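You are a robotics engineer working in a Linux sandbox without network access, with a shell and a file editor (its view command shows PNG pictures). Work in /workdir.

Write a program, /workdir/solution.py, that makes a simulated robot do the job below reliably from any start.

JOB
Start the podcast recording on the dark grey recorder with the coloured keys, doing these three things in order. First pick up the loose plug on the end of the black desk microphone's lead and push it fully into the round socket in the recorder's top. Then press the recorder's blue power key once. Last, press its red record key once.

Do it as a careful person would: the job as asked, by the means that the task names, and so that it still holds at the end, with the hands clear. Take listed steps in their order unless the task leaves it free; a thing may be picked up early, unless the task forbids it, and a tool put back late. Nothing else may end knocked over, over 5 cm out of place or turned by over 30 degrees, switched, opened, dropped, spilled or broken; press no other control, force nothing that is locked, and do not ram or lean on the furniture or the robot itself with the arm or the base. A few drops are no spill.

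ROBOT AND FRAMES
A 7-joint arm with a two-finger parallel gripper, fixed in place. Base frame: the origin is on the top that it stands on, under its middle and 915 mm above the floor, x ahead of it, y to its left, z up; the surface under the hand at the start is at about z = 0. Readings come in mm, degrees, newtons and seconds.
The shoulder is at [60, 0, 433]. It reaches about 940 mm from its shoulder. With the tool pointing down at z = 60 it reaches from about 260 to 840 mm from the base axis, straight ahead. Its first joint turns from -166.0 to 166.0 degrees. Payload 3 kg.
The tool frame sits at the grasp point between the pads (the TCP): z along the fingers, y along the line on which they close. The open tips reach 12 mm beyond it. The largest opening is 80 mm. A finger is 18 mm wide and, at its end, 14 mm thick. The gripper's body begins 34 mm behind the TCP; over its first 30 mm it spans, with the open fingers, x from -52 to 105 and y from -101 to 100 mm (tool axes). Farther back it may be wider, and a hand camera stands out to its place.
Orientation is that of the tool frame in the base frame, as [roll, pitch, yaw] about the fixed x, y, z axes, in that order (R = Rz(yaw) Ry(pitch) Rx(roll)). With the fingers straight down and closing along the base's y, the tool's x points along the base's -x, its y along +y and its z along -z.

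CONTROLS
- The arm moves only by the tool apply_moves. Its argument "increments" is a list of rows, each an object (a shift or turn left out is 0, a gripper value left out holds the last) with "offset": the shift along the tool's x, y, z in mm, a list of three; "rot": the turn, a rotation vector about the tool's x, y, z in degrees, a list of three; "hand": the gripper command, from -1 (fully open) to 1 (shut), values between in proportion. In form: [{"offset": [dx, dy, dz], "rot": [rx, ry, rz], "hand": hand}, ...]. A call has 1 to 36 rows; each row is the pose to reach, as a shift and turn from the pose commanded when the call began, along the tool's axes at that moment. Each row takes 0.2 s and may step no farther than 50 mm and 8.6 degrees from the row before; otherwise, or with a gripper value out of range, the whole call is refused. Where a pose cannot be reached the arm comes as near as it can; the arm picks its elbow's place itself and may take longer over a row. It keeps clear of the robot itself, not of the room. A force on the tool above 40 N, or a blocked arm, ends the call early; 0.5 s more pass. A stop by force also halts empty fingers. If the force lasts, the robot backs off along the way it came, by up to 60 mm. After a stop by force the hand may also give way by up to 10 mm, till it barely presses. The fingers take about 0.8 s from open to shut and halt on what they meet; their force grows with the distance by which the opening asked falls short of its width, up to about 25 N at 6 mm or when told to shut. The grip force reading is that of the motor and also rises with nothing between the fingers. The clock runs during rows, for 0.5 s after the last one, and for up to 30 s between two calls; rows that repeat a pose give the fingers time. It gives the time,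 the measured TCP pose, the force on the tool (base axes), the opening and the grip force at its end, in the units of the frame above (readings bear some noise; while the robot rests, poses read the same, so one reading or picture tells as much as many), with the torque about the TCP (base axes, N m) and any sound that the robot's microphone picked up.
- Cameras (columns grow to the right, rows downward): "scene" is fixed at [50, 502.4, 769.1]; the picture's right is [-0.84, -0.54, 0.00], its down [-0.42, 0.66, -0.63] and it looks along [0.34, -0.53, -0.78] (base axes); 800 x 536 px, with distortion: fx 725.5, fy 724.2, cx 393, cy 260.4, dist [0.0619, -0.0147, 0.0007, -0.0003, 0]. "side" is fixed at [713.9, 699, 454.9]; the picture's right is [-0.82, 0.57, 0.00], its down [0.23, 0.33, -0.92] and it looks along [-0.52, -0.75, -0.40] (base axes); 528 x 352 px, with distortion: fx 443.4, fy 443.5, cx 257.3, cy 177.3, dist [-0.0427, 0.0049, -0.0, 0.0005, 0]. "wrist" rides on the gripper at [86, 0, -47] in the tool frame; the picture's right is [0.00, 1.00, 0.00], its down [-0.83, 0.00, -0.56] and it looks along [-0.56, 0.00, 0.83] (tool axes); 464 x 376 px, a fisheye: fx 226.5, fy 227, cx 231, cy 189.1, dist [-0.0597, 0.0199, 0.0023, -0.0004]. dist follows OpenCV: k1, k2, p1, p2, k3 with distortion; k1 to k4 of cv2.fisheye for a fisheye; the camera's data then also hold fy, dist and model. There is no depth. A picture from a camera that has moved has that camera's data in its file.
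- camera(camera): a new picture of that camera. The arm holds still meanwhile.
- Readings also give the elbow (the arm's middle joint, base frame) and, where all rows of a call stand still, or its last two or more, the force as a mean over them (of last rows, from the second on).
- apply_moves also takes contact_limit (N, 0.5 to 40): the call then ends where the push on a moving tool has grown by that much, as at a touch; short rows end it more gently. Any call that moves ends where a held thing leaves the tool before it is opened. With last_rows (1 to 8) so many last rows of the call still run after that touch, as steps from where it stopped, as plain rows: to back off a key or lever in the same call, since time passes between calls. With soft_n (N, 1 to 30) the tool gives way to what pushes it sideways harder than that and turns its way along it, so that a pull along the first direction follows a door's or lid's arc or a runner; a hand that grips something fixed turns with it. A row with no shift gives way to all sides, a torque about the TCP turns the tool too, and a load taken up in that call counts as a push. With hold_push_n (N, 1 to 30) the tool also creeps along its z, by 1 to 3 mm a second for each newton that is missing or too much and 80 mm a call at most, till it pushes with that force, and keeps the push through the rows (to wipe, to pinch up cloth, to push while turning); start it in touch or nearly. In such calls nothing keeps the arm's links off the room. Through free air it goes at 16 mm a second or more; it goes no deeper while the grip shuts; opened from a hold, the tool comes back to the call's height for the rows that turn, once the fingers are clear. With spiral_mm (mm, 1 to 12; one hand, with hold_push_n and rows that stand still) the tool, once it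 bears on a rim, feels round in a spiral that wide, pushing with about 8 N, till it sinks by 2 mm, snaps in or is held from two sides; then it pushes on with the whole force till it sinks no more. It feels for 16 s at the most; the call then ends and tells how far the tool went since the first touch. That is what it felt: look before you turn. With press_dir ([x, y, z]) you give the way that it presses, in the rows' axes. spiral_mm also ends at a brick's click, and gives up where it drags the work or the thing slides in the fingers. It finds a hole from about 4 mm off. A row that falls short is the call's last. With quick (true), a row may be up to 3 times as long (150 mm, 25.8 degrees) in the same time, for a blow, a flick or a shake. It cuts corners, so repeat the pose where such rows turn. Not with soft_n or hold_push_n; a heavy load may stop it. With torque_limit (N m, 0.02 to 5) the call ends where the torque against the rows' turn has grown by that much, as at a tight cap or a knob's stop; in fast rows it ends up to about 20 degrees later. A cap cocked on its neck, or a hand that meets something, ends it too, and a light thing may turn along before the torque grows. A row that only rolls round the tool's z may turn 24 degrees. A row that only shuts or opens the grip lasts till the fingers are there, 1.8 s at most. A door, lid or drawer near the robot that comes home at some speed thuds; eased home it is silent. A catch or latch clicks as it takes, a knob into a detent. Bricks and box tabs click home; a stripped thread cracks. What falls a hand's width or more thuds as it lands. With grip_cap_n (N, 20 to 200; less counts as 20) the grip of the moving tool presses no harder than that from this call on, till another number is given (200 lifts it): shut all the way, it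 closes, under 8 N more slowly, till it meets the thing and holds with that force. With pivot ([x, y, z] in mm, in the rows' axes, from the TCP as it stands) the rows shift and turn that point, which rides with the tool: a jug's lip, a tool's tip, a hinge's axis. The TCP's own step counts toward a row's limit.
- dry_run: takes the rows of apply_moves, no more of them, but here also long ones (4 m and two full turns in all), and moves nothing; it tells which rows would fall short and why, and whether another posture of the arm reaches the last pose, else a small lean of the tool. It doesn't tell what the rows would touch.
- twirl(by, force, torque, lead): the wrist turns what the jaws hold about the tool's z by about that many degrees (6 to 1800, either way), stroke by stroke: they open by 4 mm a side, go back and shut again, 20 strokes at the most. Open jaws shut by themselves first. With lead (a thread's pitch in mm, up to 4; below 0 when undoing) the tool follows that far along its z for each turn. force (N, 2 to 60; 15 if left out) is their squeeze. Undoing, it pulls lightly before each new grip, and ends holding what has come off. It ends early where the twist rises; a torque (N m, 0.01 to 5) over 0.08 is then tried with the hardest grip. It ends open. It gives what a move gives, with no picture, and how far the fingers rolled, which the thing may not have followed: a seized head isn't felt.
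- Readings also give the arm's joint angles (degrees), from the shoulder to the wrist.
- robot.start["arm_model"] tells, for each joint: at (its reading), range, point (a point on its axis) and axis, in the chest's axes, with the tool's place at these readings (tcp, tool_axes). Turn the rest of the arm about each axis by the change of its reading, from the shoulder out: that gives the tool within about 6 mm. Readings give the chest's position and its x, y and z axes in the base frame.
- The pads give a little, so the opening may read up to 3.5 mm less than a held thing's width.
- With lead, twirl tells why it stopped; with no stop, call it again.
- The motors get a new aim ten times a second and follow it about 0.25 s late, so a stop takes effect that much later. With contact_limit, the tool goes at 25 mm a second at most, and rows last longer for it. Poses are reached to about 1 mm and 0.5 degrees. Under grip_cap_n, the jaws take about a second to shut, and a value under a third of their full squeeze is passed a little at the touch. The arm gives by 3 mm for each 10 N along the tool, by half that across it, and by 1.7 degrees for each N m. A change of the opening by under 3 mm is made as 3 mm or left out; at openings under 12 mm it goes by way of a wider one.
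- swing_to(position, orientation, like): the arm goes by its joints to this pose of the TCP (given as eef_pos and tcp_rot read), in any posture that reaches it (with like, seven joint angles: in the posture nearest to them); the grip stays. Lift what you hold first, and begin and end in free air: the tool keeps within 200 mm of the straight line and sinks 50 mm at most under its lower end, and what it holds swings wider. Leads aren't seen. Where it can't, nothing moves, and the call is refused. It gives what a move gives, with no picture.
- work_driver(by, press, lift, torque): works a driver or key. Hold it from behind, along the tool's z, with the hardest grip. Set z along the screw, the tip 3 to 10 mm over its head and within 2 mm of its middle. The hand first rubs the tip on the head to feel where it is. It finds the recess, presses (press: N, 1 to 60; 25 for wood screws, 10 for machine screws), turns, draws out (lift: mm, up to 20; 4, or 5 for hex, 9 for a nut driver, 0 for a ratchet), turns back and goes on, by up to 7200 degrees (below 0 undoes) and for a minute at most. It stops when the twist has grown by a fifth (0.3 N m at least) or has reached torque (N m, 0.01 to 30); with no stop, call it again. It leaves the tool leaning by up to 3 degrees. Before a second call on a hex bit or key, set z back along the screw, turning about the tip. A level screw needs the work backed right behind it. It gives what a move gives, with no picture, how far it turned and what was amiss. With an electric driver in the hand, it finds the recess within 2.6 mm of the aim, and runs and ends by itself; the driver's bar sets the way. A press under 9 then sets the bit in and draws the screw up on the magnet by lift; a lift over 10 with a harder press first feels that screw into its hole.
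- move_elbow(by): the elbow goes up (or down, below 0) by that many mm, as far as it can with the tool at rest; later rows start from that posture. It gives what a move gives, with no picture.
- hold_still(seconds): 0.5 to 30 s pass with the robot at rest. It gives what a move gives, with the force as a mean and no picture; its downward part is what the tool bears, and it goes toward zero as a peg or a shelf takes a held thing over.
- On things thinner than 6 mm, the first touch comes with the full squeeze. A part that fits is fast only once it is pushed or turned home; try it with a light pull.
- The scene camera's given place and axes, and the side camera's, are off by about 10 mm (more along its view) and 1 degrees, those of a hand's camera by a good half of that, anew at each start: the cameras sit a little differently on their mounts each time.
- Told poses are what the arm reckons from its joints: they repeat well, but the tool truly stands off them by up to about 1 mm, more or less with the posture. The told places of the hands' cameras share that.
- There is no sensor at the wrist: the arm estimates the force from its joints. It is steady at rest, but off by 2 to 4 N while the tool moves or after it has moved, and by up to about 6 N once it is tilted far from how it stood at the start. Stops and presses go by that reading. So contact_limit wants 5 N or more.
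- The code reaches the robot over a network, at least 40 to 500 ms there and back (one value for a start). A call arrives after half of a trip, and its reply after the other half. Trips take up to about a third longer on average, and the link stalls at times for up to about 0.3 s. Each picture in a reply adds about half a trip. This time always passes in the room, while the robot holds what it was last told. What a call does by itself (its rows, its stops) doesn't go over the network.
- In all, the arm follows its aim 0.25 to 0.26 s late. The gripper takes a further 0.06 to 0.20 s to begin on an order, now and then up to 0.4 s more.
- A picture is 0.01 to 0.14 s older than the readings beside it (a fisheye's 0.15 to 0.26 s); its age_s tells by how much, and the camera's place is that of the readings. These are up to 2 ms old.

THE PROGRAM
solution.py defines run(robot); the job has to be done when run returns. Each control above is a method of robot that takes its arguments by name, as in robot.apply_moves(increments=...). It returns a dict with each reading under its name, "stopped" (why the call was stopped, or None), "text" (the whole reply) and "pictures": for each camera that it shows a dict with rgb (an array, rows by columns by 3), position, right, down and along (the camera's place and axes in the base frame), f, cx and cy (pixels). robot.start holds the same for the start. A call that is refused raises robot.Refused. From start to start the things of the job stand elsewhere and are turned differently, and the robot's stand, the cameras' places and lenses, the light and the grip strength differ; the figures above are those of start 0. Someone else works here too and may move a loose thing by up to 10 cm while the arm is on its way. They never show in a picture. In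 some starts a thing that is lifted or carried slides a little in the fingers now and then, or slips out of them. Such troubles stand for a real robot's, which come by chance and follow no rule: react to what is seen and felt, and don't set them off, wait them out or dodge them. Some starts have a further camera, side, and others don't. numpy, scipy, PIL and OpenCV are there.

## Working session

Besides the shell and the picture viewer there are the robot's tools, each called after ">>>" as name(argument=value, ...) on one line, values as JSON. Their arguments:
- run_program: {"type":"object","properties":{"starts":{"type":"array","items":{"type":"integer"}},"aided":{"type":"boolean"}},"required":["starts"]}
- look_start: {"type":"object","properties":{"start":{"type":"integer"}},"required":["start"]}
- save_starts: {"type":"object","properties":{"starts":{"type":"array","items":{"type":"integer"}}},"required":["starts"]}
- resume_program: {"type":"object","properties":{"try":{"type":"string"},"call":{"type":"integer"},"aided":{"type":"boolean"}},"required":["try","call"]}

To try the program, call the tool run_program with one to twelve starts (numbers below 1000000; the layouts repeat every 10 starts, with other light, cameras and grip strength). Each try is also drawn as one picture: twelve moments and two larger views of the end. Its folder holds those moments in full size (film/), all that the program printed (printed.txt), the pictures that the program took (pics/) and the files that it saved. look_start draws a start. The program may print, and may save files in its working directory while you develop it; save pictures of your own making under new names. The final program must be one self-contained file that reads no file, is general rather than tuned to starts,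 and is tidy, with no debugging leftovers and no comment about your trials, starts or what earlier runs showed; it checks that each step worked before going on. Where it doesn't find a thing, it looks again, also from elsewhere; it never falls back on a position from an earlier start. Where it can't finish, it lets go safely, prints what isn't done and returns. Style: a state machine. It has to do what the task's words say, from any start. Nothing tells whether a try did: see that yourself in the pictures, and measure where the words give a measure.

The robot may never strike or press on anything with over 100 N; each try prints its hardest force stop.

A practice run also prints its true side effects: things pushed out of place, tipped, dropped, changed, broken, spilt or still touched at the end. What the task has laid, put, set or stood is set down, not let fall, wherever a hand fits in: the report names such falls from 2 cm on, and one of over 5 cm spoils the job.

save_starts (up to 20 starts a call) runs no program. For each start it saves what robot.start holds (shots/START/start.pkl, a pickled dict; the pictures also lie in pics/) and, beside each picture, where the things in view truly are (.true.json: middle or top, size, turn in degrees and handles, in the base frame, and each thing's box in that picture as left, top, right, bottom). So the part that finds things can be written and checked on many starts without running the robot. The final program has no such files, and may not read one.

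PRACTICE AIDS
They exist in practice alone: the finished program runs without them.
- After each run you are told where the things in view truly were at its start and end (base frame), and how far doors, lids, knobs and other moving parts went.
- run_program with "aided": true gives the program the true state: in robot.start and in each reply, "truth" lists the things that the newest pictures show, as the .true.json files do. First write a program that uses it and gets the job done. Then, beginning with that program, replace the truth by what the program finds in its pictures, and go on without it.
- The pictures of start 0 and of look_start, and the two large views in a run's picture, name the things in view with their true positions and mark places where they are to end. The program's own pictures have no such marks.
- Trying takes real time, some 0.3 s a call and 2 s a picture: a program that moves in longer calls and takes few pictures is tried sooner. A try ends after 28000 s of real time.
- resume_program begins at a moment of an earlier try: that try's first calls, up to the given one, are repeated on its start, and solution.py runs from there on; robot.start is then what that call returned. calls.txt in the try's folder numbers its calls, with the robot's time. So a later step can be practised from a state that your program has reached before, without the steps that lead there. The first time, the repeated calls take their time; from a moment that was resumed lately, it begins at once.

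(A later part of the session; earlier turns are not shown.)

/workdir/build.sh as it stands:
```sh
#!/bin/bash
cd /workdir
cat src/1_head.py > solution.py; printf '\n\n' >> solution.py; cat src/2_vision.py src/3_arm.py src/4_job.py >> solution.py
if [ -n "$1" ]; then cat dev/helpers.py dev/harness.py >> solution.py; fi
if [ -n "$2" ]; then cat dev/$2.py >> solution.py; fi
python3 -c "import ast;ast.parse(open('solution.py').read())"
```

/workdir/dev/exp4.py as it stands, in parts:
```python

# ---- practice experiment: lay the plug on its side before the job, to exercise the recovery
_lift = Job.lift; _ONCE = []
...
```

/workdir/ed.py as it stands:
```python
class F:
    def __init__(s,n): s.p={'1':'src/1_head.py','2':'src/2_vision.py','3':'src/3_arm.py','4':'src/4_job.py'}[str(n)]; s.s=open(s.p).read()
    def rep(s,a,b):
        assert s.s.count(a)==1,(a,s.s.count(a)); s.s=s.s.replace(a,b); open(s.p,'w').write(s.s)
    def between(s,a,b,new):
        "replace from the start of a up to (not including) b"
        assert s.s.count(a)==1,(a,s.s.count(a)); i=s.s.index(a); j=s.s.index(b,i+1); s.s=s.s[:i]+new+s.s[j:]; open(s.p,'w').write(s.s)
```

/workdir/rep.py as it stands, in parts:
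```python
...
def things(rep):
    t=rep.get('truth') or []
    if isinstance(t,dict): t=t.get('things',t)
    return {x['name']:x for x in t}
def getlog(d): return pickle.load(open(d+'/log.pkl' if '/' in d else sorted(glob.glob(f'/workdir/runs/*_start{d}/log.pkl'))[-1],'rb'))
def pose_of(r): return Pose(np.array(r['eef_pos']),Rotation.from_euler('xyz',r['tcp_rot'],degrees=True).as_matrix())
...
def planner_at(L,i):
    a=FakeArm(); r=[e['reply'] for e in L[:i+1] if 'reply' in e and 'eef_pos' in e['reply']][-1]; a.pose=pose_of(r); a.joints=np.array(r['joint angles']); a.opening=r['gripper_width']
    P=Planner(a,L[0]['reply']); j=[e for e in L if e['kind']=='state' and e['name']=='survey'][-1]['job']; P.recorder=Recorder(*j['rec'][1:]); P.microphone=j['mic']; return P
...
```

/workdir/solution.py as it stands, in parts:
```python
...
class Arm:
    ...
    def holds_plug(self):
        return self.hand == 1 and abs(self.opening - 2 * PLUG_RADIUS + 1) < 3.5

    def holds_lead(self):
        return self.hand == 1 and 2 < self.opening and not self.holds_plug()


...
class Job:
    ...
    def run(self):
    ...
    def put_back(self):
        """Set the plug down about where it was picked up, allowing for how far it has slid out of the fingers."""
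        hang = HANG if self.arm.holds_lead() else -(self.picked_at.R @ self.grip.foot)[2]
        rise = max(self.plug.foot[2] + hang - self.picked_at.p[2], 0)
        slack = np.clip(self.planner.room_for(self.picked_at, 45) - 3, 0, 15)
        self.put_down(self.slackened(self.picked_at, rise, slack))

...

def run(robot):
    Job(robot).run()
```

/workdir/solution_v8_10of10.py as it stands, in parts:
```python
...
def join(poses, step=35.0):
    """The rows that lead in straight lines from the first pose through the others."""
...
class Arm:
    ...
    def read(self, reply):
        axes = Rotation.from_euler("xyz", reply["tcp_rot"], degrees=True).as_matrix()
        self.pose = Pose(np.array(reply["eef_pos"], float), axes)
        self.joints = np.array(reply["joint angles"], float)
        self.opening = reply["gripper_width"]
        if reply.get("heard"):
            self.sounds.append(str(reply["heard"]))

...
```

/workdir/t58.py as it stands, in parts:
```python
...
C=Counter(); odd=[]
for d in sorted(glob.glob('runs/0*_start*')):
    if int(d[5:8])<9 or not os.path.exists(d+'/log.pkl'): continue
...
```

>>> run_program(starts=[160,161,162,163,164,165,166,167,168,169,174,175], aided=true)

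```text
start 160: the program ran to its end; ended at 213 s after 122 calls; force stops 0; side effects: none; picture: runs/033_start160/film.png
truly, at the start (base frame, mm): microphone plug middle [283.0, 266.0, 25.0], turned 177.0 degrees; podcast recorder middle [467.0, 142.0, 30.0], turned -135.0 degrees; recorder power key middle [387.0, 87.0, 44.0], slid to -0.0 (shut 0.0, open 2.0); record key middle [414.0, 173.0, 44.0], slid to -0.0 (shut 0.0, open 2.0); radio fader middle [455.0, 217.0, 51.0], slid to 0.0 (shut 0.0, open 70.0); desk fader middle [486.0, 249.0, 51.0], slid to 0.0 (shut 0.0, open 70.0); stop key middle [385.0, 145.0, 44.0], slid to -0.0 (shut 0.0, open 2.0); foam windscreen middle [279.0, -3.0, 212.0], turned -135.0 degrees; play key middle [357.0, 117.0, 44.0], slid to -0.0 (shut 0.0, open 2.0); erase key middle [443.0, 144.0, 44.0], slid to -0.0 (shut 0.0, open 2.0); desk microphone cord middle [313.0, 100.0, 23.0]
truly, at the end (base frame, mm): microphone plug middle [569.0, 166.0, 70.0], turned -149.0 degrees; podcast recorder middle [467.0, 141.0, 30.0], turned -135.0 degrees; recorder power key middle [387.0, 87.0, 44.0], slid to -0.0 (shut 0.0, open 2.0); record key middle [414.0, 173.0, 44.0], slid to -0.0 (shut 0.0, open 2.0); radio fader middle [455.0, 217.0, 51.0], slid to 0.0 (shut 0.0, open 70.0); erase key middle [443.0, 144.0, 44.0], slid to -0.0 (shut 0.0, open 2.0); stop key middle [385.0, 145.0, 44.0], slid to -0.0 (shut 0.0, open 2.0); desk microphone cord middle [427.0, 63.0, 60.0]; play key middle [357.0, 117.0, 44.0], slid to -0.0 (shut 0.0, open 2.0); desk fader middle [486.0, 249.0, 51.0], slid to 0.0 (shut 0.0, open 70.0); foam windscreen middle [279.0, -4.0, 212.0], turned -135.0 degrees; desk microphone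 middle [279.0, -4.0, 108.0], turned -135.0 degrees; lid middle [566.0, -170.0, 210.0], turned -135.0 degrees; podcast recorder cord middle [643.0, -31.0, 20.0]; water bottle middle [566.0, -170.0, 107.0], turned -135.0 degrees; tool cabinet top drawer middle [273.0, 144.0, -150.0], slid to 0.0 (shut 0.0, open 430.0)
truly, parts that move: recorder power key slides from 0 (shut) to 2 (open) mm: -0 at the start, -0 to -0 on the way, -0 at the end; record key slides from 0 (shut) to 2 (open) mm: -0 at the start, -0 to -0 on the way, -0 at the end; radio fader slides from 0 (shut) to 70 (open) mm: 0 at the start, 0 to 0 on the way, 0 at the end; desk fader slides from 0 (shut) to 70 (open) mm: 0 at the start, 0 to 0 on the way, 0 at the end; stop key slides from 0 (shut) to 2 (open) mm: -0 at the start, -0 to -0 on the way, -0 at the end; play key slides from 0 (shut) to 2 (open) mm: -0 at the start, -0 to -0 on the way, -0 at the end; erase key slides from 0 (shut) to 2 (open) mm: -0 at the start, -0 to -0 on the way, -0 at the end; tool cabinet top drawer slides from 0 (shut) to 430 (open) mm: 0 at the start, 0 to 0 on the way, 0 at the end
Interrupted in lift: stopped in row 7: the held thing left the tool; the commanded pose is now the measured one
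The microphone is plugged in, and the power key and the record key have each been pressed once.

start 161: the program ran to its end; ended at 146 s after 81 calls; force stops 0; side effects: none; picture: runs/033_start161/film.png
truly, at the start (base frame, mm): microphone plug middle [254.0, 250.0, 26.0], turned -165.0 degrees; podcast recorder middle [502.0, 106.0, 30.0], turned -135.0 degrees; recorder power key middle [422.0, 52.0, 44.0], slid to -0.0 (shut 0.0, open 2.0); record key middle [449.0, 138.0, 44.0], slid to -0.0 (shut 0.0, open 2.0); radio fader middle [490.0, 182.0, 51.0], slid to 0.0 (shut 0.0, open 70.0); desk fader middle [522.0, 214.0, 51.0], slid to 0.0 (shut 0.0, open 70.0); foam windscreen middle [315.0, -39.0, 212.0], turned -135.0 degrees; stop key middle [421.0, 110.0, 44.0], slid to -0.0 (shut 0.0, open 2.0); erase key middle [479.0, 108.0, 44.0], slid to -0.0 (shut 0.0, open 2.0); play key middle [392.0, 81.0, 44.0], slid to -0.0 (shut 0.0, open 2.0); desk microphone cord middle [315.0, 75.0, 23.0]; desk microphone middle [315.0, -39.0, 108.0], turned -135.0 degrees
truly, at the end (base frame, mm): microphone plug middle [604.0, 131.0, 70.0], turned -146.0 degrees; podcast recorder middle [502.0, 106.0, 30.0], turned -135.0 degrees; recorder power key middle [422.0, 52.0, 44.0], slid to -0.0 (shut 0.0, open 2.0); record key middle [449.0, 138.0, 44.0], slid to -0.0 (shut 0.0, open 2.0); radio fader middle [490.0, 182.0, 51.0], slid to 0.0 (shut 0.0, open 70.0); erase key middle [479.0, 108.0, 44.0], slid to -0.0 (shut 0.0, open 2.0); stop key middle [421.0, 110.0, 44.0], slid to -0.0 (shut 0.0, open 2.0); play key middle [392.0, 81.0, 44.0], slid to -0.0 (shut 0.0, open 2.0); desk fader middle [522.0, 214.0, 51.0], slid to 0.0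 (shut 0.0, open 70.0); desk microphone cord middle [489.0, 16.0, 63.0]; foam windscreen middle [315.0, -39.0, 212.0], turned -135.0 degrees; desk microphone middle [315.0, -39.0, 108.0], turned -135.0 degrees; lid middle [601.0, -205.0, 210.0], turned -135.0 degrees; podcast recorder cord middle [679.0, -66.0, 20.0]; water bottle middle [601.0, -205.0, 107.0], turned -135.0 degrees; podcast recorder plug middle [769.0, -133.0, 130.0], turned -135.0 degrees
truly, parts that move: recorder power key slides from 0 (shut) to 2 (open) mm: -0 at the start, -0 to -0 on the way, -0 at the end; record key slides from 0 (shut) to 2 (open) mm: -0 at the start, -0 to -0 on the way, -0 at the end; radio fader slides from 0 (shut) to 70 (open) mm: 0 at the start, 0 to 0 on the way, 0 at the end; desk fader slides from 0 (shut) to 70 (open) mm: 0 at the start, 0 to 0 on the way, 0 at the end; stop key slides from 0 (shut) to 2 (open) mm: -0 at the start, -0 to -0 on the way, -0 at the end; erase key slides from 0 (shut) to 2 (open) mm: -0 at the start, -0 to -0 on the way, -0 at the end; play key slides from 0 (shut) to 2 (open) mm: -0 at the start, -0 to -0 on the way, -0 at the end; green spray bottle trigger turns from 0 (shut) to 20 (open) degrees: -0 at the start, -0 to -0 on the way, -0 at the end
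The microphone is plugged in, and the power key and the record key have each been pressed once.

start 162: the program ran to its end; ended at 251 s after 127 calls; force stops 0; side effects: none; picture: runs/033_start162/film.png
truly, at the start (base frame, mm): microphone plug middle [252.0, 213.0, 25.0], turned 45.0 degrees; podcast recorder middle [467.0, 142.0, 30.0], turned -135.0 degrees; recorder power key middle [387.0, 87.0, 44.0], slid to -0.0 (shut 0.0, open 2.0); record key middle [414.0, 173.0, 44.0], slid to -0.0 (shut 0.0, open 2.0); foam windscreen middle [279.0, -3.0, 212.0], turned -135.0 degrees; bench disinfectant jar lid middle [467.0, -254.0, 256.0], turned -135.0 degrees; lid middle [566.0, -170.0, 210.0], turned -135.0 degrees; disinfectant refill bottle middle [601.0, -106.0, 576.0], turned -135.0 degrees; desk microphone middle [279.0, -3.0, 108.0], turned -135.0 degrees; firm hold hairspray middle [389.0, -318.0, 574.0], turned -135.0 degrees; bench disinfectant jar middle [467.0, -254.0, 118.0], turned -135.0 degrees; water bottle middle [566.0, -170.0, 107.0], turned -135.0 degrees; desk microphone cord middle [350.0, 87.0, 45.0]; play key middle [357.0, 117.0, 44.0], slid to -0.0 (shut 0.0, open 2.0); styling gel jar pump middle [363.0, -356.0, 162.0], slid to -0.0 (shut 0.0, open 14.0); stop key middle [385.0, 145.0, 44.0], slid to -0.0 (shut 0.0, open 2.0)
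truly, at the end (base frame, mm): microphone plug middle [568.0, 166.0, 70.0], turned -76.0 degrees; podcast recorder middle [467.0, 142.0, 30.0], turned -135.0 degrees; recorder power key middle [387.0, 87.0, 44.0], slid to -0.0 (shut 0.0, open 2.0); record key middle [414.0, 173.0, 44.0], slid to -0.0 (shut 0.0, open 2.0); radio fader middle [455.0, 217.0, 51.0], slid to 0.0 (shut 0.0, open 70.0); erase key middle [443.0, 144.0, 44.0], slid to -0.0 (shut 0.0, open 2.0); stop key middle [385.0, 145.0, 44.0], slid to -0.0 (shut 0.0, open 2.0); play key middle [357.0, 117.0, 44.0], slid to -0.0 (shut 0.0, open 2.0); desk fader middle [486.0, 249.0, 51.0], slid to 0.0 (shut 0.0, open 70.0); foam windscreen middle [279.0, -3.0, 212.0], turned -135.0 degrees; desk microphone cord middle [484.0, 29.0, 41.0]; desk microphone middle [279.0, -3.0, 108.0], turned -135.0 degrees; lid middle [566.0, -170.0, 210.0], turned -135.0 degrees; podcast recorder cord middle [643.0, -31.0, 20.0]; water bottle middle [566.0, -170.0, 107.0], turned -135.0 degrees; tool cabinet top drawer middle [273.0, 144.0, -150.0], slid to 0.0 (shut 0.0, open 430.0)
truly, parts that move: recorder power key slides from 0 (shut) to 2 (open) mm: -0 at the start, -0 to -0 on the way, -0 at the end; record key slides from 0 (shut) to 2 (open) mm: -0 at the start, -0 to -0 on the way, -0 at the end; play key slides from 0 (shut) to 2 (open) mm: -0 at the start, -0 to -0 on the way, -0 at the end; styling gel jar pump slides from 0 (shut) to 14 (open) mm: -0 at the start, -0 to -0 on the way, -0 at the end; stop key slides from 0 (shut) to 2 (open) mm: -0 at the start, -0 to -0 on the way, -0 at the end; radio fader slides from 0 (shut) to 70 (open) mm: 0 at the start, 0 to 0 on the way, 0 at the end; desk fader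 slides from 0 (shut) to 70 (open) mm: 0 at the start, 0 to 0 on the way, 0 at the end; erase key slides from 0 (shut) to 2 (open) mm: -0 at the start, -0 to -0 on the way, -0 at the end
Interrupted in lift: stopped in row 6: the held thing left the tool; the commanded pose is now the measured one
The microphone is plugged in, and the power key and the record key have each been pressed once.

start 163: the program ran to its end; ended at 134 s after 78 calls; force stops 0; side effects: none; picture: runs/033_start163/film.png
truly, at the start (base frame, mm): microphone plug middle [56.0, 642.0, 27.0], turned 174.0 degrees; podcast recorder middle [280.0, 530.0, 30.0], turned -90.0 degrees; recorder power key middle [262.0, 435.0, 44.0], slid to -0.0 (shut 0.0, open 2.0); record key middle [220.0, 515.0, 44.0], slid to -0.0 (shut 0.0, open 2.0); bench disinfectant jar lid middle [560.0, 250.0, 256.0], turned -90.0 degrees; foam windscreen middle [250.0, 295.0, 212.0], turned -90.0 degrees; lid middle [570.0, 380.0, 210.0], turned -90.0 degrees; bench disinfectant jar middle [560.0, 250.0, 118.0], turned -90.0 degrees; styling gel jar pump middle [559.0, 105.0, 162.0], slid to -0.0 (shut 0.0, open 14.0); desk microphone middle [250.0, 295.0, 108.0], turned -90.0 degrees; glass middle [425.0, 190.0, 46.0], turned -90.0 degrees; green spray bottle trigger middle [278.0, 24.0, 190.0], turned to -0.0 degrees (shut 0.0, open 20.0); water bottle middle [570.0, 380.0, 107.0], turned -90.0 degrees; neck brush middle [350.0, 75.0, 65.0], turned -90.0 degrees; styling gel jar middle [570.0, 105.0, 69.0], turned -90.0 degrees; cutting comb middle [265.0, 150.0, 2.0], turned 0.0 degrees
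truly, at the end (base frame, mm): microphone plug middle [335.0, 620.0, 70.0], turned 166.0 degrees; podcast recorder middle [280.0, 530.0, 30.0], turned -90.0 degrees; recorder power key middle [262.0, 435.0, 44.0], slid to -0.0 (shut 0.0, open 2.0); record key middle [220.0, 515.0, 44.0], slid to -0.0 (shut 0.0, open 2.0); radio fader middle [218.0, 575.0, 51.0], slid to 0.0 (shut 0.0, open 70.0); erase key middle [262.0, 515.0, 44.0], slid to -0.0 (shut 0.0, open 2.0); stop key middle [220.0, 475.0, 44.0], slid to -0.0 (shut 0.0, open 2.0); play key middle [220.0, 435.0, 44.0], slid to -0.0 (shut 0.0, open 2.0); desk fader middle [218.0, 620.0, 51.0], slid to 0.0 (shut 0.0, open 70.0); foam windscreen middle [250.0, 295.0, 212.0], turned -90.0 degrees; desk microphone cord middle [386.0, 458.0, 72.0]; desk microphone middle [250.0, 295.0, 108.0], turned -90.0 degrees; lid middle [570.0, 380.0, 210.0], turned -90.0 degrees; podcast recorder cord middle [527.0, 533.0, 20.0]; water bottle middle [570.0, 380.0, 107.0], turned -90.0 degrees; podcast recorder plug middle [638.0, 550.0, 130.0], turned -90.0 degrees
truly, parts that move: recorder power key slides from 0 (shut) to 2 (open) mm: -0 at the start, -0 to -0 on the way, -0 at the end; record key slides from 0 (shut) to 2 (open) mm: -0 at the start, -0 to -0 on the way, -0 at the end; styling gel jar pump slides from 0 (shut) to 14 (open) mm: -0 at the start, -0 to -0 on the way, -0 at the end; green spray bottle trigger turns from 0 (shut) to 20 (open) degrees: -0 at the start, -0 to -0 on the way, -0 at the end; radio fader slides from 0 (shut) to 70 (open) mm: 0 at the start, 0 to 0 on the way, 0 at the end; stop key slides from 0 (shut) to 2 (open) mm: -0 at the start, -0 to -0 on the way, -0 at the end; desk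 fader slides from 0 (shut) to 70 (open) mm: 0 at the start, 0 to 0 on the way, 0 at the end; erase key slides from 0 (shut) to 2 (open) mm: -0 at the start, -0 to -0 on the way, -0 at the end
The microphone is plugged in, and the power key and the record key have each been pressed once.

start 164: the program ran to its end; ended at 221 s after 124 calls; force stops 0; side effects: none; picture: runs/033_start164/film.png
truly, at the start (base frame, mm): microphone plug middle [288.0, 227.0, 25.0], turned 50.0 degrees; podcast recorder middle [502.0, 106.0, 30.0], turned -135.0 degrees; recorder power key middle [422.0, 52.0, 44.0], slid to -0.0 (shut 0.0, open 2.0); record key middle [449.0, 138.0, 44.0], slid to -0.0 (shut 0.0, open 2.0); foam windscreen middle [315.0, -39.0, 212.0], turned -135.0 degrees; desk microphone middle [315.0, -39.0, 108.0], turned -135.0 degrees; bench disinfectant jar lid middle [502.0, -290.0, 256.0], turned -135.0 degrees; lid middle [601.0, -205.0, 210.0], turned -135.0 degrees; shop pomade tin lid middle [516.0, -247.0, 500.0], turned -135.0 degrees; bench disinfectant jar middle [502.0, -290.0, 118.0], turned -135.0 degrees; desk microphone cord middle [371.0, 76.0, 44.0]; play key middle [392.0, 81.0, 44.0], slid to -0.0 (shut 0.0, open 2.0); glass middle [364.0, -237.0, 46.0], turned -135.0 degrees; water bottle middle [601.0, -205.0, 107.0], turned -135.0 degrees; stop key middle [421.0, 110.0, 44.0], slid to -0.0 (shut 0.0, open 2.0); erase key middle [479.0, 108.0, 44.0], slid to -0.0 (shut 0.0, open 2.0)
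truly, at the end (base frame, mm): microphone plug middle [604.0, 131.0, 70.0], turned -60.0 degrees; podcast recorder middle [502.0, 106.0, 30.0], turned -135.0 degrees; recorder power key middle [422.0, 52.0, 44.0], slid to -0.0 (shut 0.0, open 2.0); record key middle [449.0, 138.0, 44.0], slid to -0.0 (shut 0.0, open 2.0); radio fader middle [490.0, 182.0, 51.0], slid to 0.0 (shut 0.0, open 70.0); erase key middle [479.0, 108.0, 44.0], slid to -0.0 (shut 0.0, open 2.0); stop key middle [421.0, 110.0, 44.0], slid to -0.0 (shut 0.0, open 2.0); play key middle [392.0, 81.0, 44.0], slid to -0.0 (shut 0.0, open 2.0); desk fader middle [522.0, 214.0, 51.0], slid to 0.0 (shut 0.0, open 70.0); foam windscreen middle [315.0, -39.0, 212.0], turned -135.0 degrees; desk microphone cord middle [524.0, -10.0, 42.0]; desk microphone middle [315.0, -39.0, 108.0], turned -135.0 degrees; lid middle [601.0, -205.0, 210.0], turned -135.0 degrees; podcast recorder cord middle [679.0, -67.0, 20.0]; water bottle middle [601.0, -205.0, 107.0], turned -135.0 degrees; podcast recorder plug middle [769.0, -133.0, 130.0], turned -135.0 degrees
truly, parts that move: recorder power key slides from 0 (shut) to 2 (open) mm: -0 at the start, -0 to -0 on the way, -0 at the end; record key slides from 0 (shut) to 2 (open) mm: -0 at the start, -0 to -0 on the way, -0 at the end; play key slides from 0 (shut) to 2 (open) mm: -0 at the start, -0 to -0 on the way, -0 at the end; stop key slides from 0 (shut) to 2 (open) mm: -0 at the start, -0 to -0 on the way, -0 at the end; erase key slides from 0 (shut) to 2 (open) mm: -0 at the start, -0 to -0 on the way, -0 at the end; radio fader slides from 0 (shut) to 70 (open) mm: 0 at the start, 0 to 0 on the way, 0 at the end; desk fader slides from 0 (shut)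 to 70 (open) mm: 0 at the start, 0 to 0 on the way, 0 at the end; mirror light switch turns from -8 (shut) to 8 (open) degrees: 8 at the start, 8 to 8 on the way, 8 at the end
The microphone is plugged in, and the power key and the record key have each been pressed once.

start 165: the program ran to its end; ended at 157 s after 83 calls; force stops 0; side effects: none; picture: runs/033_start165/film.png
truly, at the start (base frame, mm): microphone plug middle [297.0, 409.0, 25.0], turned 39.0 degrees; podcast recorder middle [643.0, 248.0, 30.0], turned -135.0 degrees; recorder power key middle [564.0, 193.0, 44.0], slid to -0.0 (shut 0.0, open 2.0); record key middle [590.0, 279.0, 44.0], slid to -0.0 (shut 0.0, open 2.0); foam windscreen middle [456.0, 103.0, 212.0], turned -135.0 degrees; desk microphone cord middle [418.0, 234.0, 34.0]; desk microphone middle [456.0, 103.0, 108.0], turned -135.0 degrees; play key middle [534.0, 223.0, 44.0], slid to -0.0 (shut 0.0, open 2.0); stop key middle [562.0, 251.0, 44.0], slid to -0.0 (shut 0.0, open 2.0); erase key middle [620.0, 250.0, 44.0], slid to -0.0 (shut 0.0, open 2.0); radio fader middle [631.0, 323.0, 51.0], slid to 0.0 (shut 0.0, open 70.0); desk fader middle [663.0, 355.0, 51.0], slid to 0.0 (shut 0.0, open 70.0)
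truly, at the end (base frame, mm): microphone plug middle [746.0, 272.0, 70.0], turned -24.0 degrees; podcast recorder middle [643.0, 248.0, 30.0], turned -135.0 degrees; recorder power key middle [564.0, 193.0, 44.0], slid to -0.0 (shut 0.0, open 2.0); record key middle [590.0, 279.0, 44.0], slid to -0.0 (shut 0.0, open 2.0); radio fader middle [631.0, 323.0, 51.0], slid to 0.0 (shut 0.0, open 70.0); erase key middle [620.0, 250.0, 44.0], slid to -0.0 (shut 0.0, open 2.0); stop key middle [562.0, 251.0, 44.0], slid to -0.0 (shut 0.0, open 2.0); desk microphone cord middle [589.0, 187.0, 60.0]; play key middle [534.0, 223.0, 44.0], slid to -0.0 (shut 0.0, open 2.0); desk fader middle [663.0, 355.0, 51.0], slid to 0.0 (shut 0.0, open 70.0); foam windscreen middle [456.0, 103.0, 212.0], turned -135.0 degrees; desk microphone middle [456.0, 103.0, 108.0], turned -135.0 degrees; lid middle [742.0, -63.0, 210.0], turned -135.0 degrees; podcast recorder cord middle [820.0, 75.0, 20.0]; water bottle middle [742.0, -63.0, 107.0], turned -135.0 degrees; tool cabinet top drawer middle [450.0, 251.0, -150.0], slid to 0.0 (shut 0.0, open 430.0)
truly, parts that move: recorder power key slides from 0 (shut) to 2 (open) mm: -0 at the start, -0 to -0 on the way, -0 at the end; record key slides from 0 (shut) to 2 (open) mm: -0 at the start, -0 to -0 on the way, -0 at the end; play key slides from 0 (shut) to 2 (open) mm: -0 at the start, -0 to -0 on the way, -0 at the end; stop key slides from 0 (shut) to 2 (open) mm: -0 at the start, -0 to -0 on the way, -0 at the end; erase key slides from 0 (shut) to 2 (open) mm: -0 at the start, -0 to -0 on the way, -0 at the end; radio fader slides from 0 (shut) to 70 (open) mm: 0 at the start, 0 to 0 on the way, 0 at the end; desk fader slides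 from 0 (shut) to 70 (open) mm: 0 at the start, 0 to 0 on the way, 0 at the end; tool cabinet top drawer slides from 0 (shut) to 430 (open) mm: 0 at the start, 0 to 0 on the way, 0 at the end
The microphone is plugged in, and the power key and the record key have each been pressed once.

start 166: the program ran to its end; ended at 171 s after 83 calls; force stops 0; side effects: none; picture: runs/033_start166/film.png
truly, at the start (base frame, mm): microphone plug middle [336.0, 211.0, 25.0], turned 69.0 degrees; podcast recorder middle [431.0, 35.0, 30.0], turned -135.0 degrees; recorder power key middle [351.0, -19.0, 44.0], slid to -0.0 (shut 0.0, open 2.0); record key middle [378.0, 67.0, 44.0], slid to -0.0 (shut 0.0, open 2.0); foam windscreen middle [244.0, -110.0, 212.0], turned -135.0 degrees; lid middle [530.0, -276.0, 210.0], turned -135.0 degrees; bench disinfectant jar lid middle [431.0, -361.0, 256.0], turned -135.0 degrees; desk microphone middle [244.0, -110.0, 108.0], turned -135.0 degrees; water bottle middle [530.0, -276.0, 107.0], turned -135.0 degrees; bench disinfectant jar middle [431.0, -361.0, 118.0], turned -135.0 degrees; desk microphone cord middle [341.0, 17.0, 52.0]; play key middle [322.0, 11.0, 44.0], slid to -0.0 (shut 0.0, open 2.0); glass middle [293.0, -308.0, 46.0], turned -135.0 degrees; erase key middle [408.0, 37.0, 44.0], slid to -0.0 (shut 0.0, open 2.0); stop key middle [350.0, 39.0, 44.0], slid to -0.0 (shut 0.0, open 2.0); styling gel jar pump middle [328.0, -462.0, 162.0], slid to -0.0 (shut 0.0, open 14.0)
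truly, at the end (base frame, mm): microphone plug middle [534.0, 60.0, 70.0], turned 15.0 degrees; podcast recorder middle [431.0, 35.0, 30.0], turned -135.0 degrees; recorder power key middle [351.0, -19.0, 44.0], slid to -0.0 (shut 0.0, open 2.0); record key middle [378.0, 67.0, 44.0], slid to -0.0 (shut 0.0, open 2.0); radio fader middle [419.0, 111.0, 51.0], slid to 0.0 (shut 0.0, open 70.0); erase key middle [408.0, 38.0, 44.0], slid to -0.0 (shut 0.0, open 2.0); stop key middle [350.0, 39.0, 44.0], slid to -0.0 (shut 0.0, open 2.0); play key middle [322.0, 11.0, 44.0], slid to -0.0 (shut 0.0, open 2.0); desk fader middle [451.0, 143.0, 51.0], slid to 0.0 (shut 0.0, open 70.0); desk microphone cord middle [438.0, -61.0, 70.0]; foam windscreen middle [244.0, -110.0, 212.0], turned -135.0 degrees; desk microphone middle [244.0, -110.0, 108.0], turned -135.0 degrees; lid middle [530.0, -276.0, 210.0], turned -135.0 degrees; podcast recorder cord middle [608.0, -137.0, 20.0]; water bottle middle [530.0, -276.0, 107.0], turned -135.0 degrees; tool cabinet top drawer middle [237.0, 38.0, -150.0], slid to 0.0 (shut 0.0, open 430.0)
truly, parts that move: recorder power key slides from 0 (shut) to 2 (open) mm: -0 at the start, -0 to -0 on the way, -0 at the end; record key slides from 0 (shut) to 2 (open) mm: -0 at the start, -0 to -0 on the way, -0 at the end; play key slides from 0 (shut) to 2 (open) mm: -0 at the start, -0 to -0 on the way, -0 at the end; erase key slides from 0 (shut) to 2 (open) mm: -0 at the start, -0 to -0 on the way, -0 at the end; stop key slides from 0 (shut) to 2 (open) mm: -0 at the start, -0 to -0 on the way, -0 at the end; styling gel jar pump slides from 0 (shut) to 14 (open) mm: -0 at the start, -0 to -0 on the way, -0 at the end; radio fader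 slides from 0 (shut) to 70 (open) mm: 0 at the start, 0 to 0 on the way, 0 at the end; desk fader slides from 0 (shut) to 70 (open) mm: 0 at the start, 0 to 0 on the way, 0 at the end
The microphone is plugged in, and the power key and the record key have each been pressed once.

start 167: the program ran to its end; ended at 213 s after 123 calls; force stops 0; side effects: none; picture: runs/033_start167/film.png
truly, at the start (base frame, mm): microphone plug middle [240.0, 165.0, 25.0], turned -167.0 degrees; podcast recorder middle [431.0, 35.0, 30.0], turned -135.0 degrees; recorder power key middle [351.0, -19.0, 44.0], slid to -0.0 (shut 0.0, open 2.0); record key middle [378.0, 67.0, 44.0], slid to -0.0 (shut 0.0, open 2.0); desk fader middle [451.0, 143.0, 51.0], slid to 0.0 (shut 0.0, open 70.0); radio fader middle [419.0, 111.0, 51.0], slid to 0.0 (shut 0.0, open 70.0); erase key middle [408.0, 38.0, 44.0], slid to -0.0 (shut 0.0, open 2.0); stop key middle [350.0, 39.0, 44.0], slid to -0.0 (shut 0.0, open 2.0); play key middle [322.0, 11.0, 44.0], slid to -0.0 (shut 0.0, open 2.0); foam windscreen middle [244.0, -110.0, 212.0], turned -135.0 degrees; desk microphone cord middle [277.0, -6.0, 23.0]; desk microphone middle [244.0, -110.0, 108.0], turned -135.0 degrees; podcast recorder cord middle [608.0, -137.0, 20.0]
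truly, at the end (base frame, mm): microphone plug middle [534.0, 60.0, 70.0], turned -135.0 degrees; podcast recorder middle [431.0, 35.0, 30.0], turned -135.0 degrees; recorder power key middle [351.0, -19.0, 44.0], slid to -0.0 (shut 0.0, open 2.0); record key middle [378.0, 67.0, 44.0], slid to -0.0 (shut 0.0, open 2.0); radio fader middle [419.0, 111.0, 51.0], slid to 0.0 (shut 0.0, open 70.0); erase key middle [408.0, 38.0, 44.0], slid to -0.0 (shut 0.0, open 2.0); stop key middle [350.0, 39.0, 44.0], slid to -0.0 (shut 0.0, open 2.0); desk microphone cord middle [403.0, -39.0, 60.0]; play key middle [322.0, 11.0, 44.0], slid to -0.0 (shut 0.0, open 2.0); desk fader middle [451.0, 143.0, 51.0], slid to 0.0 (shut 0.0, open 70.0); foam windscreen middle [244.0, -110.0, 212.0], turned -135.0 degrees; desk microphone middle [244.0, -110.0, 108.0], turned -135.0 degrees; lid middle [530.0, -276.0, 210.0], turned -135.0 degrees; podcast recorder cord middle [608.0, -137.0, 20.0]; water bottle middle [530.0, -276.0, 107.0], turned -135.0 degrees; podcast recorder plug middle [699.0, -204.0, 130.0], turned -135.0 degrees
truly, parts that move: recorder power key slides from 0 (shut) to 2 (open) mm: -0 at the start, -0 to 0.1 on the way, -0 at the end; record key slides from 0 (shut) to 2 (open) mm: -0 at the start, -0 to -0 on the way, -0 at the end; desk fader slides from 0 (shut) to 70 (open) mm: 0 at the start, 0 to 0 on the way, 0 at the end; radio fader slides from 0 (shut) to 70 (open) mm: 0 at the start, 0 to 0 on the way, 0 at the end; erase key slides from 0 (shut) to 2 (open) mm: -0 at the start, -0 to -0 on the way, -0 at the end; stop key slides from 0 (shut) to 2 (open) mm: -0 at the start, -0 to -0 on the way, -0 at the end; play key slides from 0 (shut) to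 2 (open) mm: -0 at the start, -0 to -0 on the way, -0 at the end; mirror light switch turns from -8 (shut) to 8 (open) degrees: 8 at the start, 8 to 8 on the way, 8 at the end
The microphone is plugged in, and the power key and the record key have each been pressed once.

start 168: the program ran to its end; ended at 250 s after 121 calls; force stops 0; side effects: none; picture: runs/033_start168/film.png
truly, at the start (base frame, mm): microphone plug middle [64.0, 460.0, 25.0], turned -1.0 degrees; podcast recorder middle [230.0, 330.0, 30.0], turned -90.0 degrees; recorder power key middle [212.0, 235.0, 44.0], slid to -0.0 (shut 0.0, open 2.0); record key middle [170.0, 315.0, 44.0], slid to -0.0 (shut 0.0, open 2.0); foam windscreen middle [200.0, 95.0, 212.0], turned -90.0 degrees; lid middle [520.0, 180.0, 210.0], turned -90.0 degrees; bench disinfectant jar lid middle [510.0, 50.0, 256.0], turned -90.0 degrees; desk microphone middle [200.0, 95.0, 108.0], turned -90.0 degrees; water bottle middle [520.0, 180.0, 107.0], turned -90.0 degrees; erase key middle [212.0, 315.0, 44.0], slid to -0.0 (shut 0.0, open 2.0); desk microphone cord middle [182.0, 278.0, 46.0]; play key middle [170.0, 235.0, 44.0], slid to -0.0 (shut 0.0, open 2.0); stop key middle [170.0, 275.0, 44.0], slid to -0.0 (shut 0.0, open 2.0); podcast recorder plug middle [588.0, 350.0, 130.0], turned -90.0 degrees; bench disinfectant jar middle [510.0, 50.0, 118.0], turned -90.0 degrees; radio fader middle [168.0, 375.0, 51.0], slid to 0.0 (shut 0.0, open 70.0)
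truly, at the end (base frame, mm): microphone plug middle [284.0, 420.0, 70.0], turned -9.0 degrees; podcast recorder middle [230.0, 330.0, 30.0], turned -90.0 degrees; recorder power key middle [212.0, 235.0, 44.0], slid to -0.0 (shut 0.0, open 2.0); record key middle [170.0, 315.0, 44.0], slid to -0.0 (shut 0.0, open 2.0); radio fader middle [168.0, 375.0, 51.0], slid to 0.0 (shut 0.0, open 70.0); erase key middle [212.0, 315.0, 44.0], slid to -0.0 (shut 0.0, open 2.0); stop key middle [170.0, 275.0, 44.0], slid to -0.0 (shut 0.0, open 2.0); play key middle [170.0, 235.0, 44.0], slid to -0.0 (shut 0.0, open 2.0); desk fader middle [168.0, 420.0, 51.0], slid to 0.0 (shut 0.0, open 70.0); foam windscreen middle [200.0, 95.0, 212.0], turned -90.0 degrees; desk microphone cord middle [337.0, 263.0, 49.0]; desk microphone middle [200.0, 95.0, 108.0], turned -90.0 degrees; lid middle [520.0, 180.0, 210.0], turned -90.0 degrees; podcast recorder cord middle [477.0, 333.0, 20.0]; water bottle middle [520.0, 180.0, 107.0], turned -90.0 degrees; tool cabinet top drawer middle [91.0, 195.0, -150.0], slid to 0.0 (shut 0.0, open 430.0)
truly, parts that move: recorder power key slides from 0 (shut) to 2 (open) mm: -0 at the start, -0 to -0 on the way, -0 at the end; record key slides from 0 (shut) to 2 (open) mm: -0 at the start, -0 to -0 on the way, -0 at the end; erase key slides from 0 (shut) to 2 (open) mm: -0 at the start, -0 to -0 on the way, -0 at the end; play key slides from 0 (shut) to 2 (open) mm: -0 at the start, -0 to -0 on the way, -0 at the end; stop key slides from 0 (shut) to 2 (open) mm: -0 at the start, -0 to -0 on the way, -0 at the end; radio fader slides from 0 (shut) to 70 (open) mm: 0 at the start, 0 to 0 on the way, 0 at the end; desk fader slides from 0 (shut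) to 70 (open) mm: 0 at the start, 0 to 0 on the way, 0 at the end; tool cabinet top drawer slides from 0 (shut) to 430 (open) mm: 0 at the start, 0 to 0 on the way, 0 at the end
Interrupted in lift: stopped in row 5: the held thing left the tool; the commanded pose is now the measured one
The microphone is plugged in, and the power key and the record key have each been pressed once.

start 169: the program ran to its end; ended at 147 s after 74 calls; force stops 0; side effects: none; picture: runs/033_start169/film.png
truly, at the start (base frame, mm): microphone plug middle [476.0, 99.0, 68.0], turned -166.0 degrees; podcast recorder middle [431.0, 35.0, 30.0], turned -135.0 degrees; recorder power key middle [351.0, -19.0, 44.0], slid to -0.0 (shut 0.0, open 2.0); record key middle [378.0, 67.0, 44.0], slid to -0.0 (shut 0.0, open 2.0); desk fader middle [451.0, 143.0, 51.0], slid to 0.0 (shut 0.0, open 70.0); radio fader middle [419.0, 111.0, 51.0], slid to 0.0 (shut 0.0, open 70.0); erase key middle [408.0, 38.0, 44.0], slid to -0.0 (shut 0.0, open 2.0); stop key middle [350.0, 39.0, 44.0], slid to -0.0 (shut 0.0, open 2.0); play key middle [322.0, 11.0, 44.0], slid to -0.0 (shut 0.0, open 2.0); desk microphone cord middle [406.0, -64.0, 55.0]; foam windscreen middle [244.0, -110.0, 212.0], turned -135.0 degrees
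truly, at the end (base frame, mm): microphone plug middle [534.0, 60.0, 70.0], turned -128.0 degrees; podcast recorder middle [431.0, 35.0, 30.0], turned -135.0 degrees; recorder power key middle [351.0, -19.0, 44.0], slid to -0.0 (shut 0.0, open 2.0); record key middle [378.0, 67.0, 44.0], slid to -0.0 (shut 0.0, open 2.0); radio fader middle [419.0, 111.0, 51.0], slid to 0.0 (shut 0.0, open 70.0); erase key middle [408.0, 38.0, 44.0], slid to -0.0 (shut 0.0, open 2.0); stop key middle [350.0, 39.0, 44.0], slid to -0.0 (shut 0.0, open 2.0); play key middle [322.0, 11.0, 44.0], slid to -0.0 (shut 0.0, open 2.0); desk fader middle [451.0, 143.0, 51.0], slid to 0.0 (shut 0.0, open 70.0); foam windscreen middle [244.0, -110.0, 212.0], turned -135.0 degrees; desk microphone cord middle [440.0, -92.0, 44.0]; desk microphone middle [244.0, -110.0, 108.0], turned -135.0 degrees; lid middle [530.0, -276.0, 210.0], turned -135.0 degrees; podcast recorder cord middle [608.0, -137.0, 20.0]; water bottle middle [530.0, -276.0, 107.0], turned -135.0 degrees; podcast recorder plug middle [699.0, -204.0, 130.0], turned -135.0 degrees
truly, parts that move: recorder power key slides from 0 (shut) to 2 (open) mm: -0 at the start, -0 to -0 on the way, -0 at the end; record key slides from 0 (shut) to 2 (open) mm: -0 at the start, -0 to -0 on the way, -0 at the end; desk fader slides from 0 (shut) to 70 (open) mm: 0 at the start, 0 to 0 on the way, 0 at the end; radio fader slides from 0 (shut) to 70 (open) mm: 0 at the start, 0 to 0 on the way, 0 at the end; erase key slides from 0 (shut) to 2 (open) mm: -0 at the start, -0 to -0 on the way, -0 at the end; stop key slides from 0 (shut) to 2 (open) mm: -0 at the start, -0 to -0 on the way, -0 at the end; play key slides from 0 (shut) to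 2 (open) mm: -0 at the start, -0 to -0 on the way, -0 at the end; mirror light switch turns from -8 (shut) to 8 (open) degrees: 8 at the start, 8 to 8 on the way, 8 at the end
The microphone is plugged in, and the power key and the record key have each been pressed once.

start 174: the program ran to its end; ended at 155 s after 83 calls; force stops 0; side effects: none; picture: runs/033_start174/film.png
truly, at the start (base frame, mm): microphone plug middle [288.0, 227.0, 25.0], turned 51.0 degrees; podcast recorder middle [502.0, 106.0, 30.0], turned -135.0 degrees; recorder power key middle [422.0, 52.0, 44.0], slid to -0.0 (shut 0.0, open 2.0); record key middle [449.0, 138.0, 44.0], slid to -0.0 (shut 0.0, open 2.0); desk fader middle [522.0, 214.0, 51.0], slid to 0.0 (shut 0.0, open 70.0); radio fader middle [490.0, 182.0, 51.0], slid to 0.0 (shut 0.0, open 70.0); stop key middle [421.0, 110.0, 44.0], slid to -0.0 (shut 0.0, open 2.0); erase key middle [479.0, 108.0, 44.0], slid to -0.0 (shut 0.0, open 2.0); play key middle [392.0, 81.0, 44.0], slid to -0.0 (shut 0.0, open 2.0); desk microphone cord middle [371.0, 76.0, 44.0]; foam windscreen middle [315.0, -39.0, 212.0], turned -135.0 degrees
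truly, at the end (base frame, mm): microphone plug middle [604.0, 131.0, 70.0], turned -57.0 degrees; podcast recorder middle [502.0, 106.0, 30.0], turned -135.0 degrees; recorder power key middle [422.0, 52.0, 44.0], slid to -0.0 (shut 0.0, open 2.0); record key middle [449.0, 138.0, 44.0], slid to -0.0 (shut 0.0, open 2.0); radio fader middle [490.0, 182.0, 51.0], slid to 0.0 (shut 0.0, open 70.0); erase key middle [479.0, 108.0, 44.0], slid to -0.0 (shut 0.0, open 2.0); stop key middle [421.0, 110.0, 44.0], slid to -0.0 (shut 0.0, open 2.0); play key middle [392.0, 81.0, 44.0], slid to -0.0 (shut 0.0, open 2.0); desk microphone cord middle [481.0, 30.0, 57.0]; desk fader middle [522.0, 214.0, 51.0], slid to 0.0 (shut 0.0, open 70.0); foam windscreen middle [315.0, -39.0, 212.0], turned -135.0 degrees; desk microphone middle [315.0, -39.0, 108.0], turned -135.0 degrees; lid middle [601.0, -205.0, 210.0], turned -135.0 degrees; podcast recorder cord middle [679.0, -66.0, 20.0]; water bottle middle [601.0, -205.0, 107.0], turned -135.0 degrees; podcast recorder plug middle [769.0, -133.0, 130.0], turned -135.0 degrees
truly, parts that move: recorder power key slides from 0 (shut) to 2 (open) mm: -0 at the start, -0 to -0 on the way, -0 at the end; record key slides from 0 (shut) to 2 (open) mm: -0 at the start, -0 to -0 on the way, -0 at the end; desk fader slides from 0 (shut) to 70 (open) mm: 0 at the start, 0 to 0 on the way, 0 at the end; radio fader slides from 0 (shut) to 70 (open) mm: 0 at the start, 0 to 0 on the way, 0 at the end; stop key slides from 0 (shut) to 2 (open) mm: -0 at the start, -0 to -0 on the way, -0 at the end; erase key slides from 0 (shut) to 2 (open) mm: -0 at the start, -0 to -0 on the way, -0 at the end; play key slides from 0 (shut) to 2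 (open) mm: -0 at the start, -0 to -0 on the way, -0 at the end; mirror light switch turns from -8 (shut) to 8 (open) degrees: 8 at the start, 8 to 8 on the way, 8 at the end
The microphone is plugged in, and the power key and the record key have each been pressed once.

start 175: the program ran to its end; ended at 154 s after 82 calls; force stops 0; side effects: none; picture: runs/033_start175/film.png
truly, at the start (base frame, mm): microphone plug middle [297.0, 409.0, 25.0], turned 39.0 degrees; podcast recorder middle [643.0, 248.0, 30.0], turned -135.0 degrees; recorder power key middle [564.0, 193.0, 44.0], slid to -0.0 (shut 0.0, open 2.0); record key middle [590.0, 279.0, 44.0], slid to -0.0 (shut 0.0, open 2.0); foam windscreen middle [456.0, 103.0, 212.0], turned -135.0 degrees; desk microphone cord middle [418.0, 234.0, 34.0]; desk microphone middle [456.0, 103.0, 108.0], turned -135.0 degrees; play key middle [534.0, 223.0, 44.0], slid to -0.0 (shut 0.0, open 2.0); stop key middle [562.0, 251.0, 44.0], slid to -0.0 (shut 0.0, open 2.0); radio fader middle [631.0, 323.0, 51.0], slid to 0.0 (shut 0.0, open 70.0); erase key middle [620.0, 250.0, 44.0], slid to -0.0 (shut 0.0, open 2.0); desk fader middle [663.0, 355.0, 51.0], slid to 0.0 (shut 0.0, open 70.0); green spray bottle trigger middle [284.0, -109.0, 190.0], turned to -0.0 degrees (shut 0.0, open 20.0)
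truly, at the end (base frame, mm): microphone plug middle [746.0, 272.0, 70.0], turned -27.0 degrees; podcast recorder middle [643.0, 248.0, 30.0], turned -135.0 degrees; recorder power key middle [564.0, 193.0, 44.0], slid to -0.0 (shut 0.0, open 2.0); record key middle [590.0, 279.0, 44.0], slid to -0.0 (shut 0.0, open 2.0); radio fader middle [631.0, 323.0, 51.0], slid to 0.0 (shut 0.0, open 70.0); erase key middle [620.0, 250.0, 44.0], slid to -0.0 (shut 0.0, open 2.0); stop key middle [562.0, 251.0, 44.0], slid to -0.0 (shut 0.0, open 2.0); desk microphone cord middle [589.0, 187.0, 60.0]; play key middle [534.0, 223.0, 44.0], slid to -0.0 (shut 0.0, open 2.0); desk fader middle [663.0, 355.0, 51.0], slid to 0.0 (shut 0.0, open 70.0); foam windscreen middle [456.0, 103.0, 212.0], turned -135.0 degrees; desk microphone middle [456.0, 103.0, 108.0], turned -135.0 degrees; lid middle [742.0, -63.0, 210.0], turned -135.0 degrees; podcast recorder cord middle [820.0, 75.0, 20.0]; water bottle middle [742.0, -63.0, 107.0], turned -135.0 degrees; tool cabinet top drawer middle [450.0, 251.0, -150.0], slid to 0.0 (shut 0.0, open 430.0)
truly, parts that move: recorder power key slides from 0 (shut) to 2 (open) mm: -0 at the start, -0 to -0 on the way, -0 at the end; record key slides from 0 (shut) to 2 (open) mm: -0 at the start, -0 to -0 on the way, -0 at the end; play key slides from 0 (shut) to 2 (open) mm: -0 at the start, -0 to -0 on the way, -0 at the end; stop key slides from 0 (shut) to 2 (open) mm: -0 at the start, -0 to -0 on the way, -0 at the end; radio fader slides from 0 (shut) to 70 (open) mm: 0 at the start, 0 to 0 on the way, 0 at the end; erase key slides from 0 (shut) to 2 (open) mm: -0 at the start, -0 to -0 on the way, -0 at the end; desk fader slides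 from 0 (shut) to 70 (open) mm: 0 at the start, 0 to 0 on the way, 0 at the end; green spray bottle trigger turns from 0 (shut) to 20 (open) degrees: -0 at the start, -0 to -0 on the way, -0 at the end
The microphone is plugged in, and the power key and the record key have each been pressed once.
```

```bash
cd /workdir; ./build.sh; cat > fin.py <<'E'
# one line per run: states in short, plug at the snap and at the end
exec(open("rep.py").read().split("if __name__")[0])
ab=dict(find_recorder='',survey='S',find_plug='f',inspect_plug='I',grasp='G',fetch='Fe',lay_out='Lay',lift='L',carry='C',aim='A',insert='in',rock='ro',withdraw='wd',set_down='sd',release='rl',check='c',press_power='P',press_record='R',recover='REC',finish='.',give_up='GIVEUP')
for s in sys.argv[1:]:
    L=getlog(s); T={}; o=[]
    for e in L:
        if 'reply' in e:
            T={**T,**things(e['reply'])}; r=e['reply']
            if e.get('args',{}).get('soft_n'): o.append('<F%.0f,%.0f %s>'%(np.hypot(*r['force'][:2]),r['force'][2],(r['stopped'] or '')[:30]))
            continue
        p=T.get('microphone plug'); x=ab[e['name']]
        if e['name'] in('insert','rock','recover') and p: x+='[z%.0f t%d]'%(p['centre'][2],p['tilt'])
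        if e['next'] and e['next'].startswith('exc'): x+='!'+e['next'][12:40]
        o.append(x)
    print(s,' '.join(o).strip(),'end z%.0f t%d'%(p['centre'][2],p['tilt']))
E
python3 fin.py 160 161 162 163 164 165 166 167 168 169 174 175
```

```text
160 S f I G L!'stopped in row 7: the held  REC[z29 t11] sd S f I G L C A in[z70 t0] <F2,22 > rl c P c R c . end z70 t0
161 S f I G L C A in[z70 t0] <F2,22 > rl c P c R c . end z70 t0
162 S f I G L!'stopped in row 6: the held  REC[z30 t3] sd S f I G L C A in[z77 t10] ro[z71 t6] <F0,22 > rl c P c R c . end z70 t3
163 S f I G L C A in[z70 t1] <F2,22 > rl c P c R c . end z70 t1
164 S f I G L REC[z45 t3] sd S f I G L C A in[z70 t2] <F0,22 > rl c P c R c . end z70 t1
165 S f I G L C A in[z70 t1] <F3,22 > rl c P c R c . end z70 t0
166 S f I G L C A in[z70 t1] <F1,20 > rl c P c R c . end z70 t1
167 S f I G L REC[z42 t9] sd S f I G L C A in[z70 t1] <F3,21 > rl c P c R c . end z70 t0
168 S f I G L!'stopped in row 5: the held  REC[z39 t5] sd S f I G L C A in[z70 t2] <F1,22 > rl c P c R c . end z70 t2
169 S f I G L C A in[z70 t0] <F4,22 > rl c P c R c . end z70 t0
174 S f I G L C A in[z70 t0] <F1,22 > rl c P c R c . end z70 t0
175 S f I G L C A in[z70 t0] <F2,20 > rl c P c R c . end z70 t0
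```

```bash
cd /workdir; python3 - <<'E'
from ed import F
F(4).rep('''            if self.arm.holds_plug():
                self.put_back()
''','''            if self.arm.holds_plug() or self.arm.holds_lead():
                self.put_back()
''')
E
./build.sh; cat > t60.py <<'E'
exec(open("rep.py").read().split("if __name__")[0])
import os
n=0; out=[]
for d in sorted(glob.glob('runs/0*_start*')):
    if int(d[5:8])<9 or not os.path.exists(d+'/log.pkl'): continue
    src=open(d+'/solution.py').read()
    if 'practice experiment' in src or src.count('def run(robot)')>2: continue
    L=getlog(d); T={}; n+=1; ev=[]; prev=None
    for e in L:
        if 'reply' in e: T={**T,**things(e['reply'])}; last=e['reply'] if 'eef_pos' in e['reply'] else last; continue
        if e['name']=='recover' and prev and prev['name'] in('lift','carry','aim','insert','rock','withdraw','lay_out'): ev.append('%s:z%.0f:w%.0f'%(prev['name'],last['eef_pos'][2],last['gripper_width']))
        if e['name']=='inspect_plug' and ev and e['next']=='grasp' and '>' not in ev[-1]: ev[-1]+='>t%d'%T['microphone plug']['tilt']
        prev=e
    if ev: out.append(d[5:].replace('_start',':')+' '+','.join(ev))
print(n,len(out)); print(' | '.join(out))
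E
python3 t60.py
```

```text
47 9
009:37 lift:z170:w5>t1 | 010:46 carry:z113:w0>t49 | 010:48 lift:z170:w0>t1,lift:z170:w4>t10 | 012:58 lift:z170:w4>t11 | 033:160 lift:z84:w4>t0 | 033:162 lift:z82:w4>t0 | 033:164 lift:z83:w5>t3 | 033:167 lift:z83:w5>t3 | 033:168 lift:z83:w4>t0
```

```bash
cd /workdir; ./build.sh; awk 'length>120{print FILENAME": "FNR}' solution.py; grep -n -i -E "open\(|pickle|truth|harness|debug|trial|start [0-9]" solution.py; cp solution.py solution_v9.py; rm -rf src_v9; cp -r src src_v9; md5sum solution.py
```

```text
c63b806f40b2d9ec07f99df23201b45b  solution.py
```

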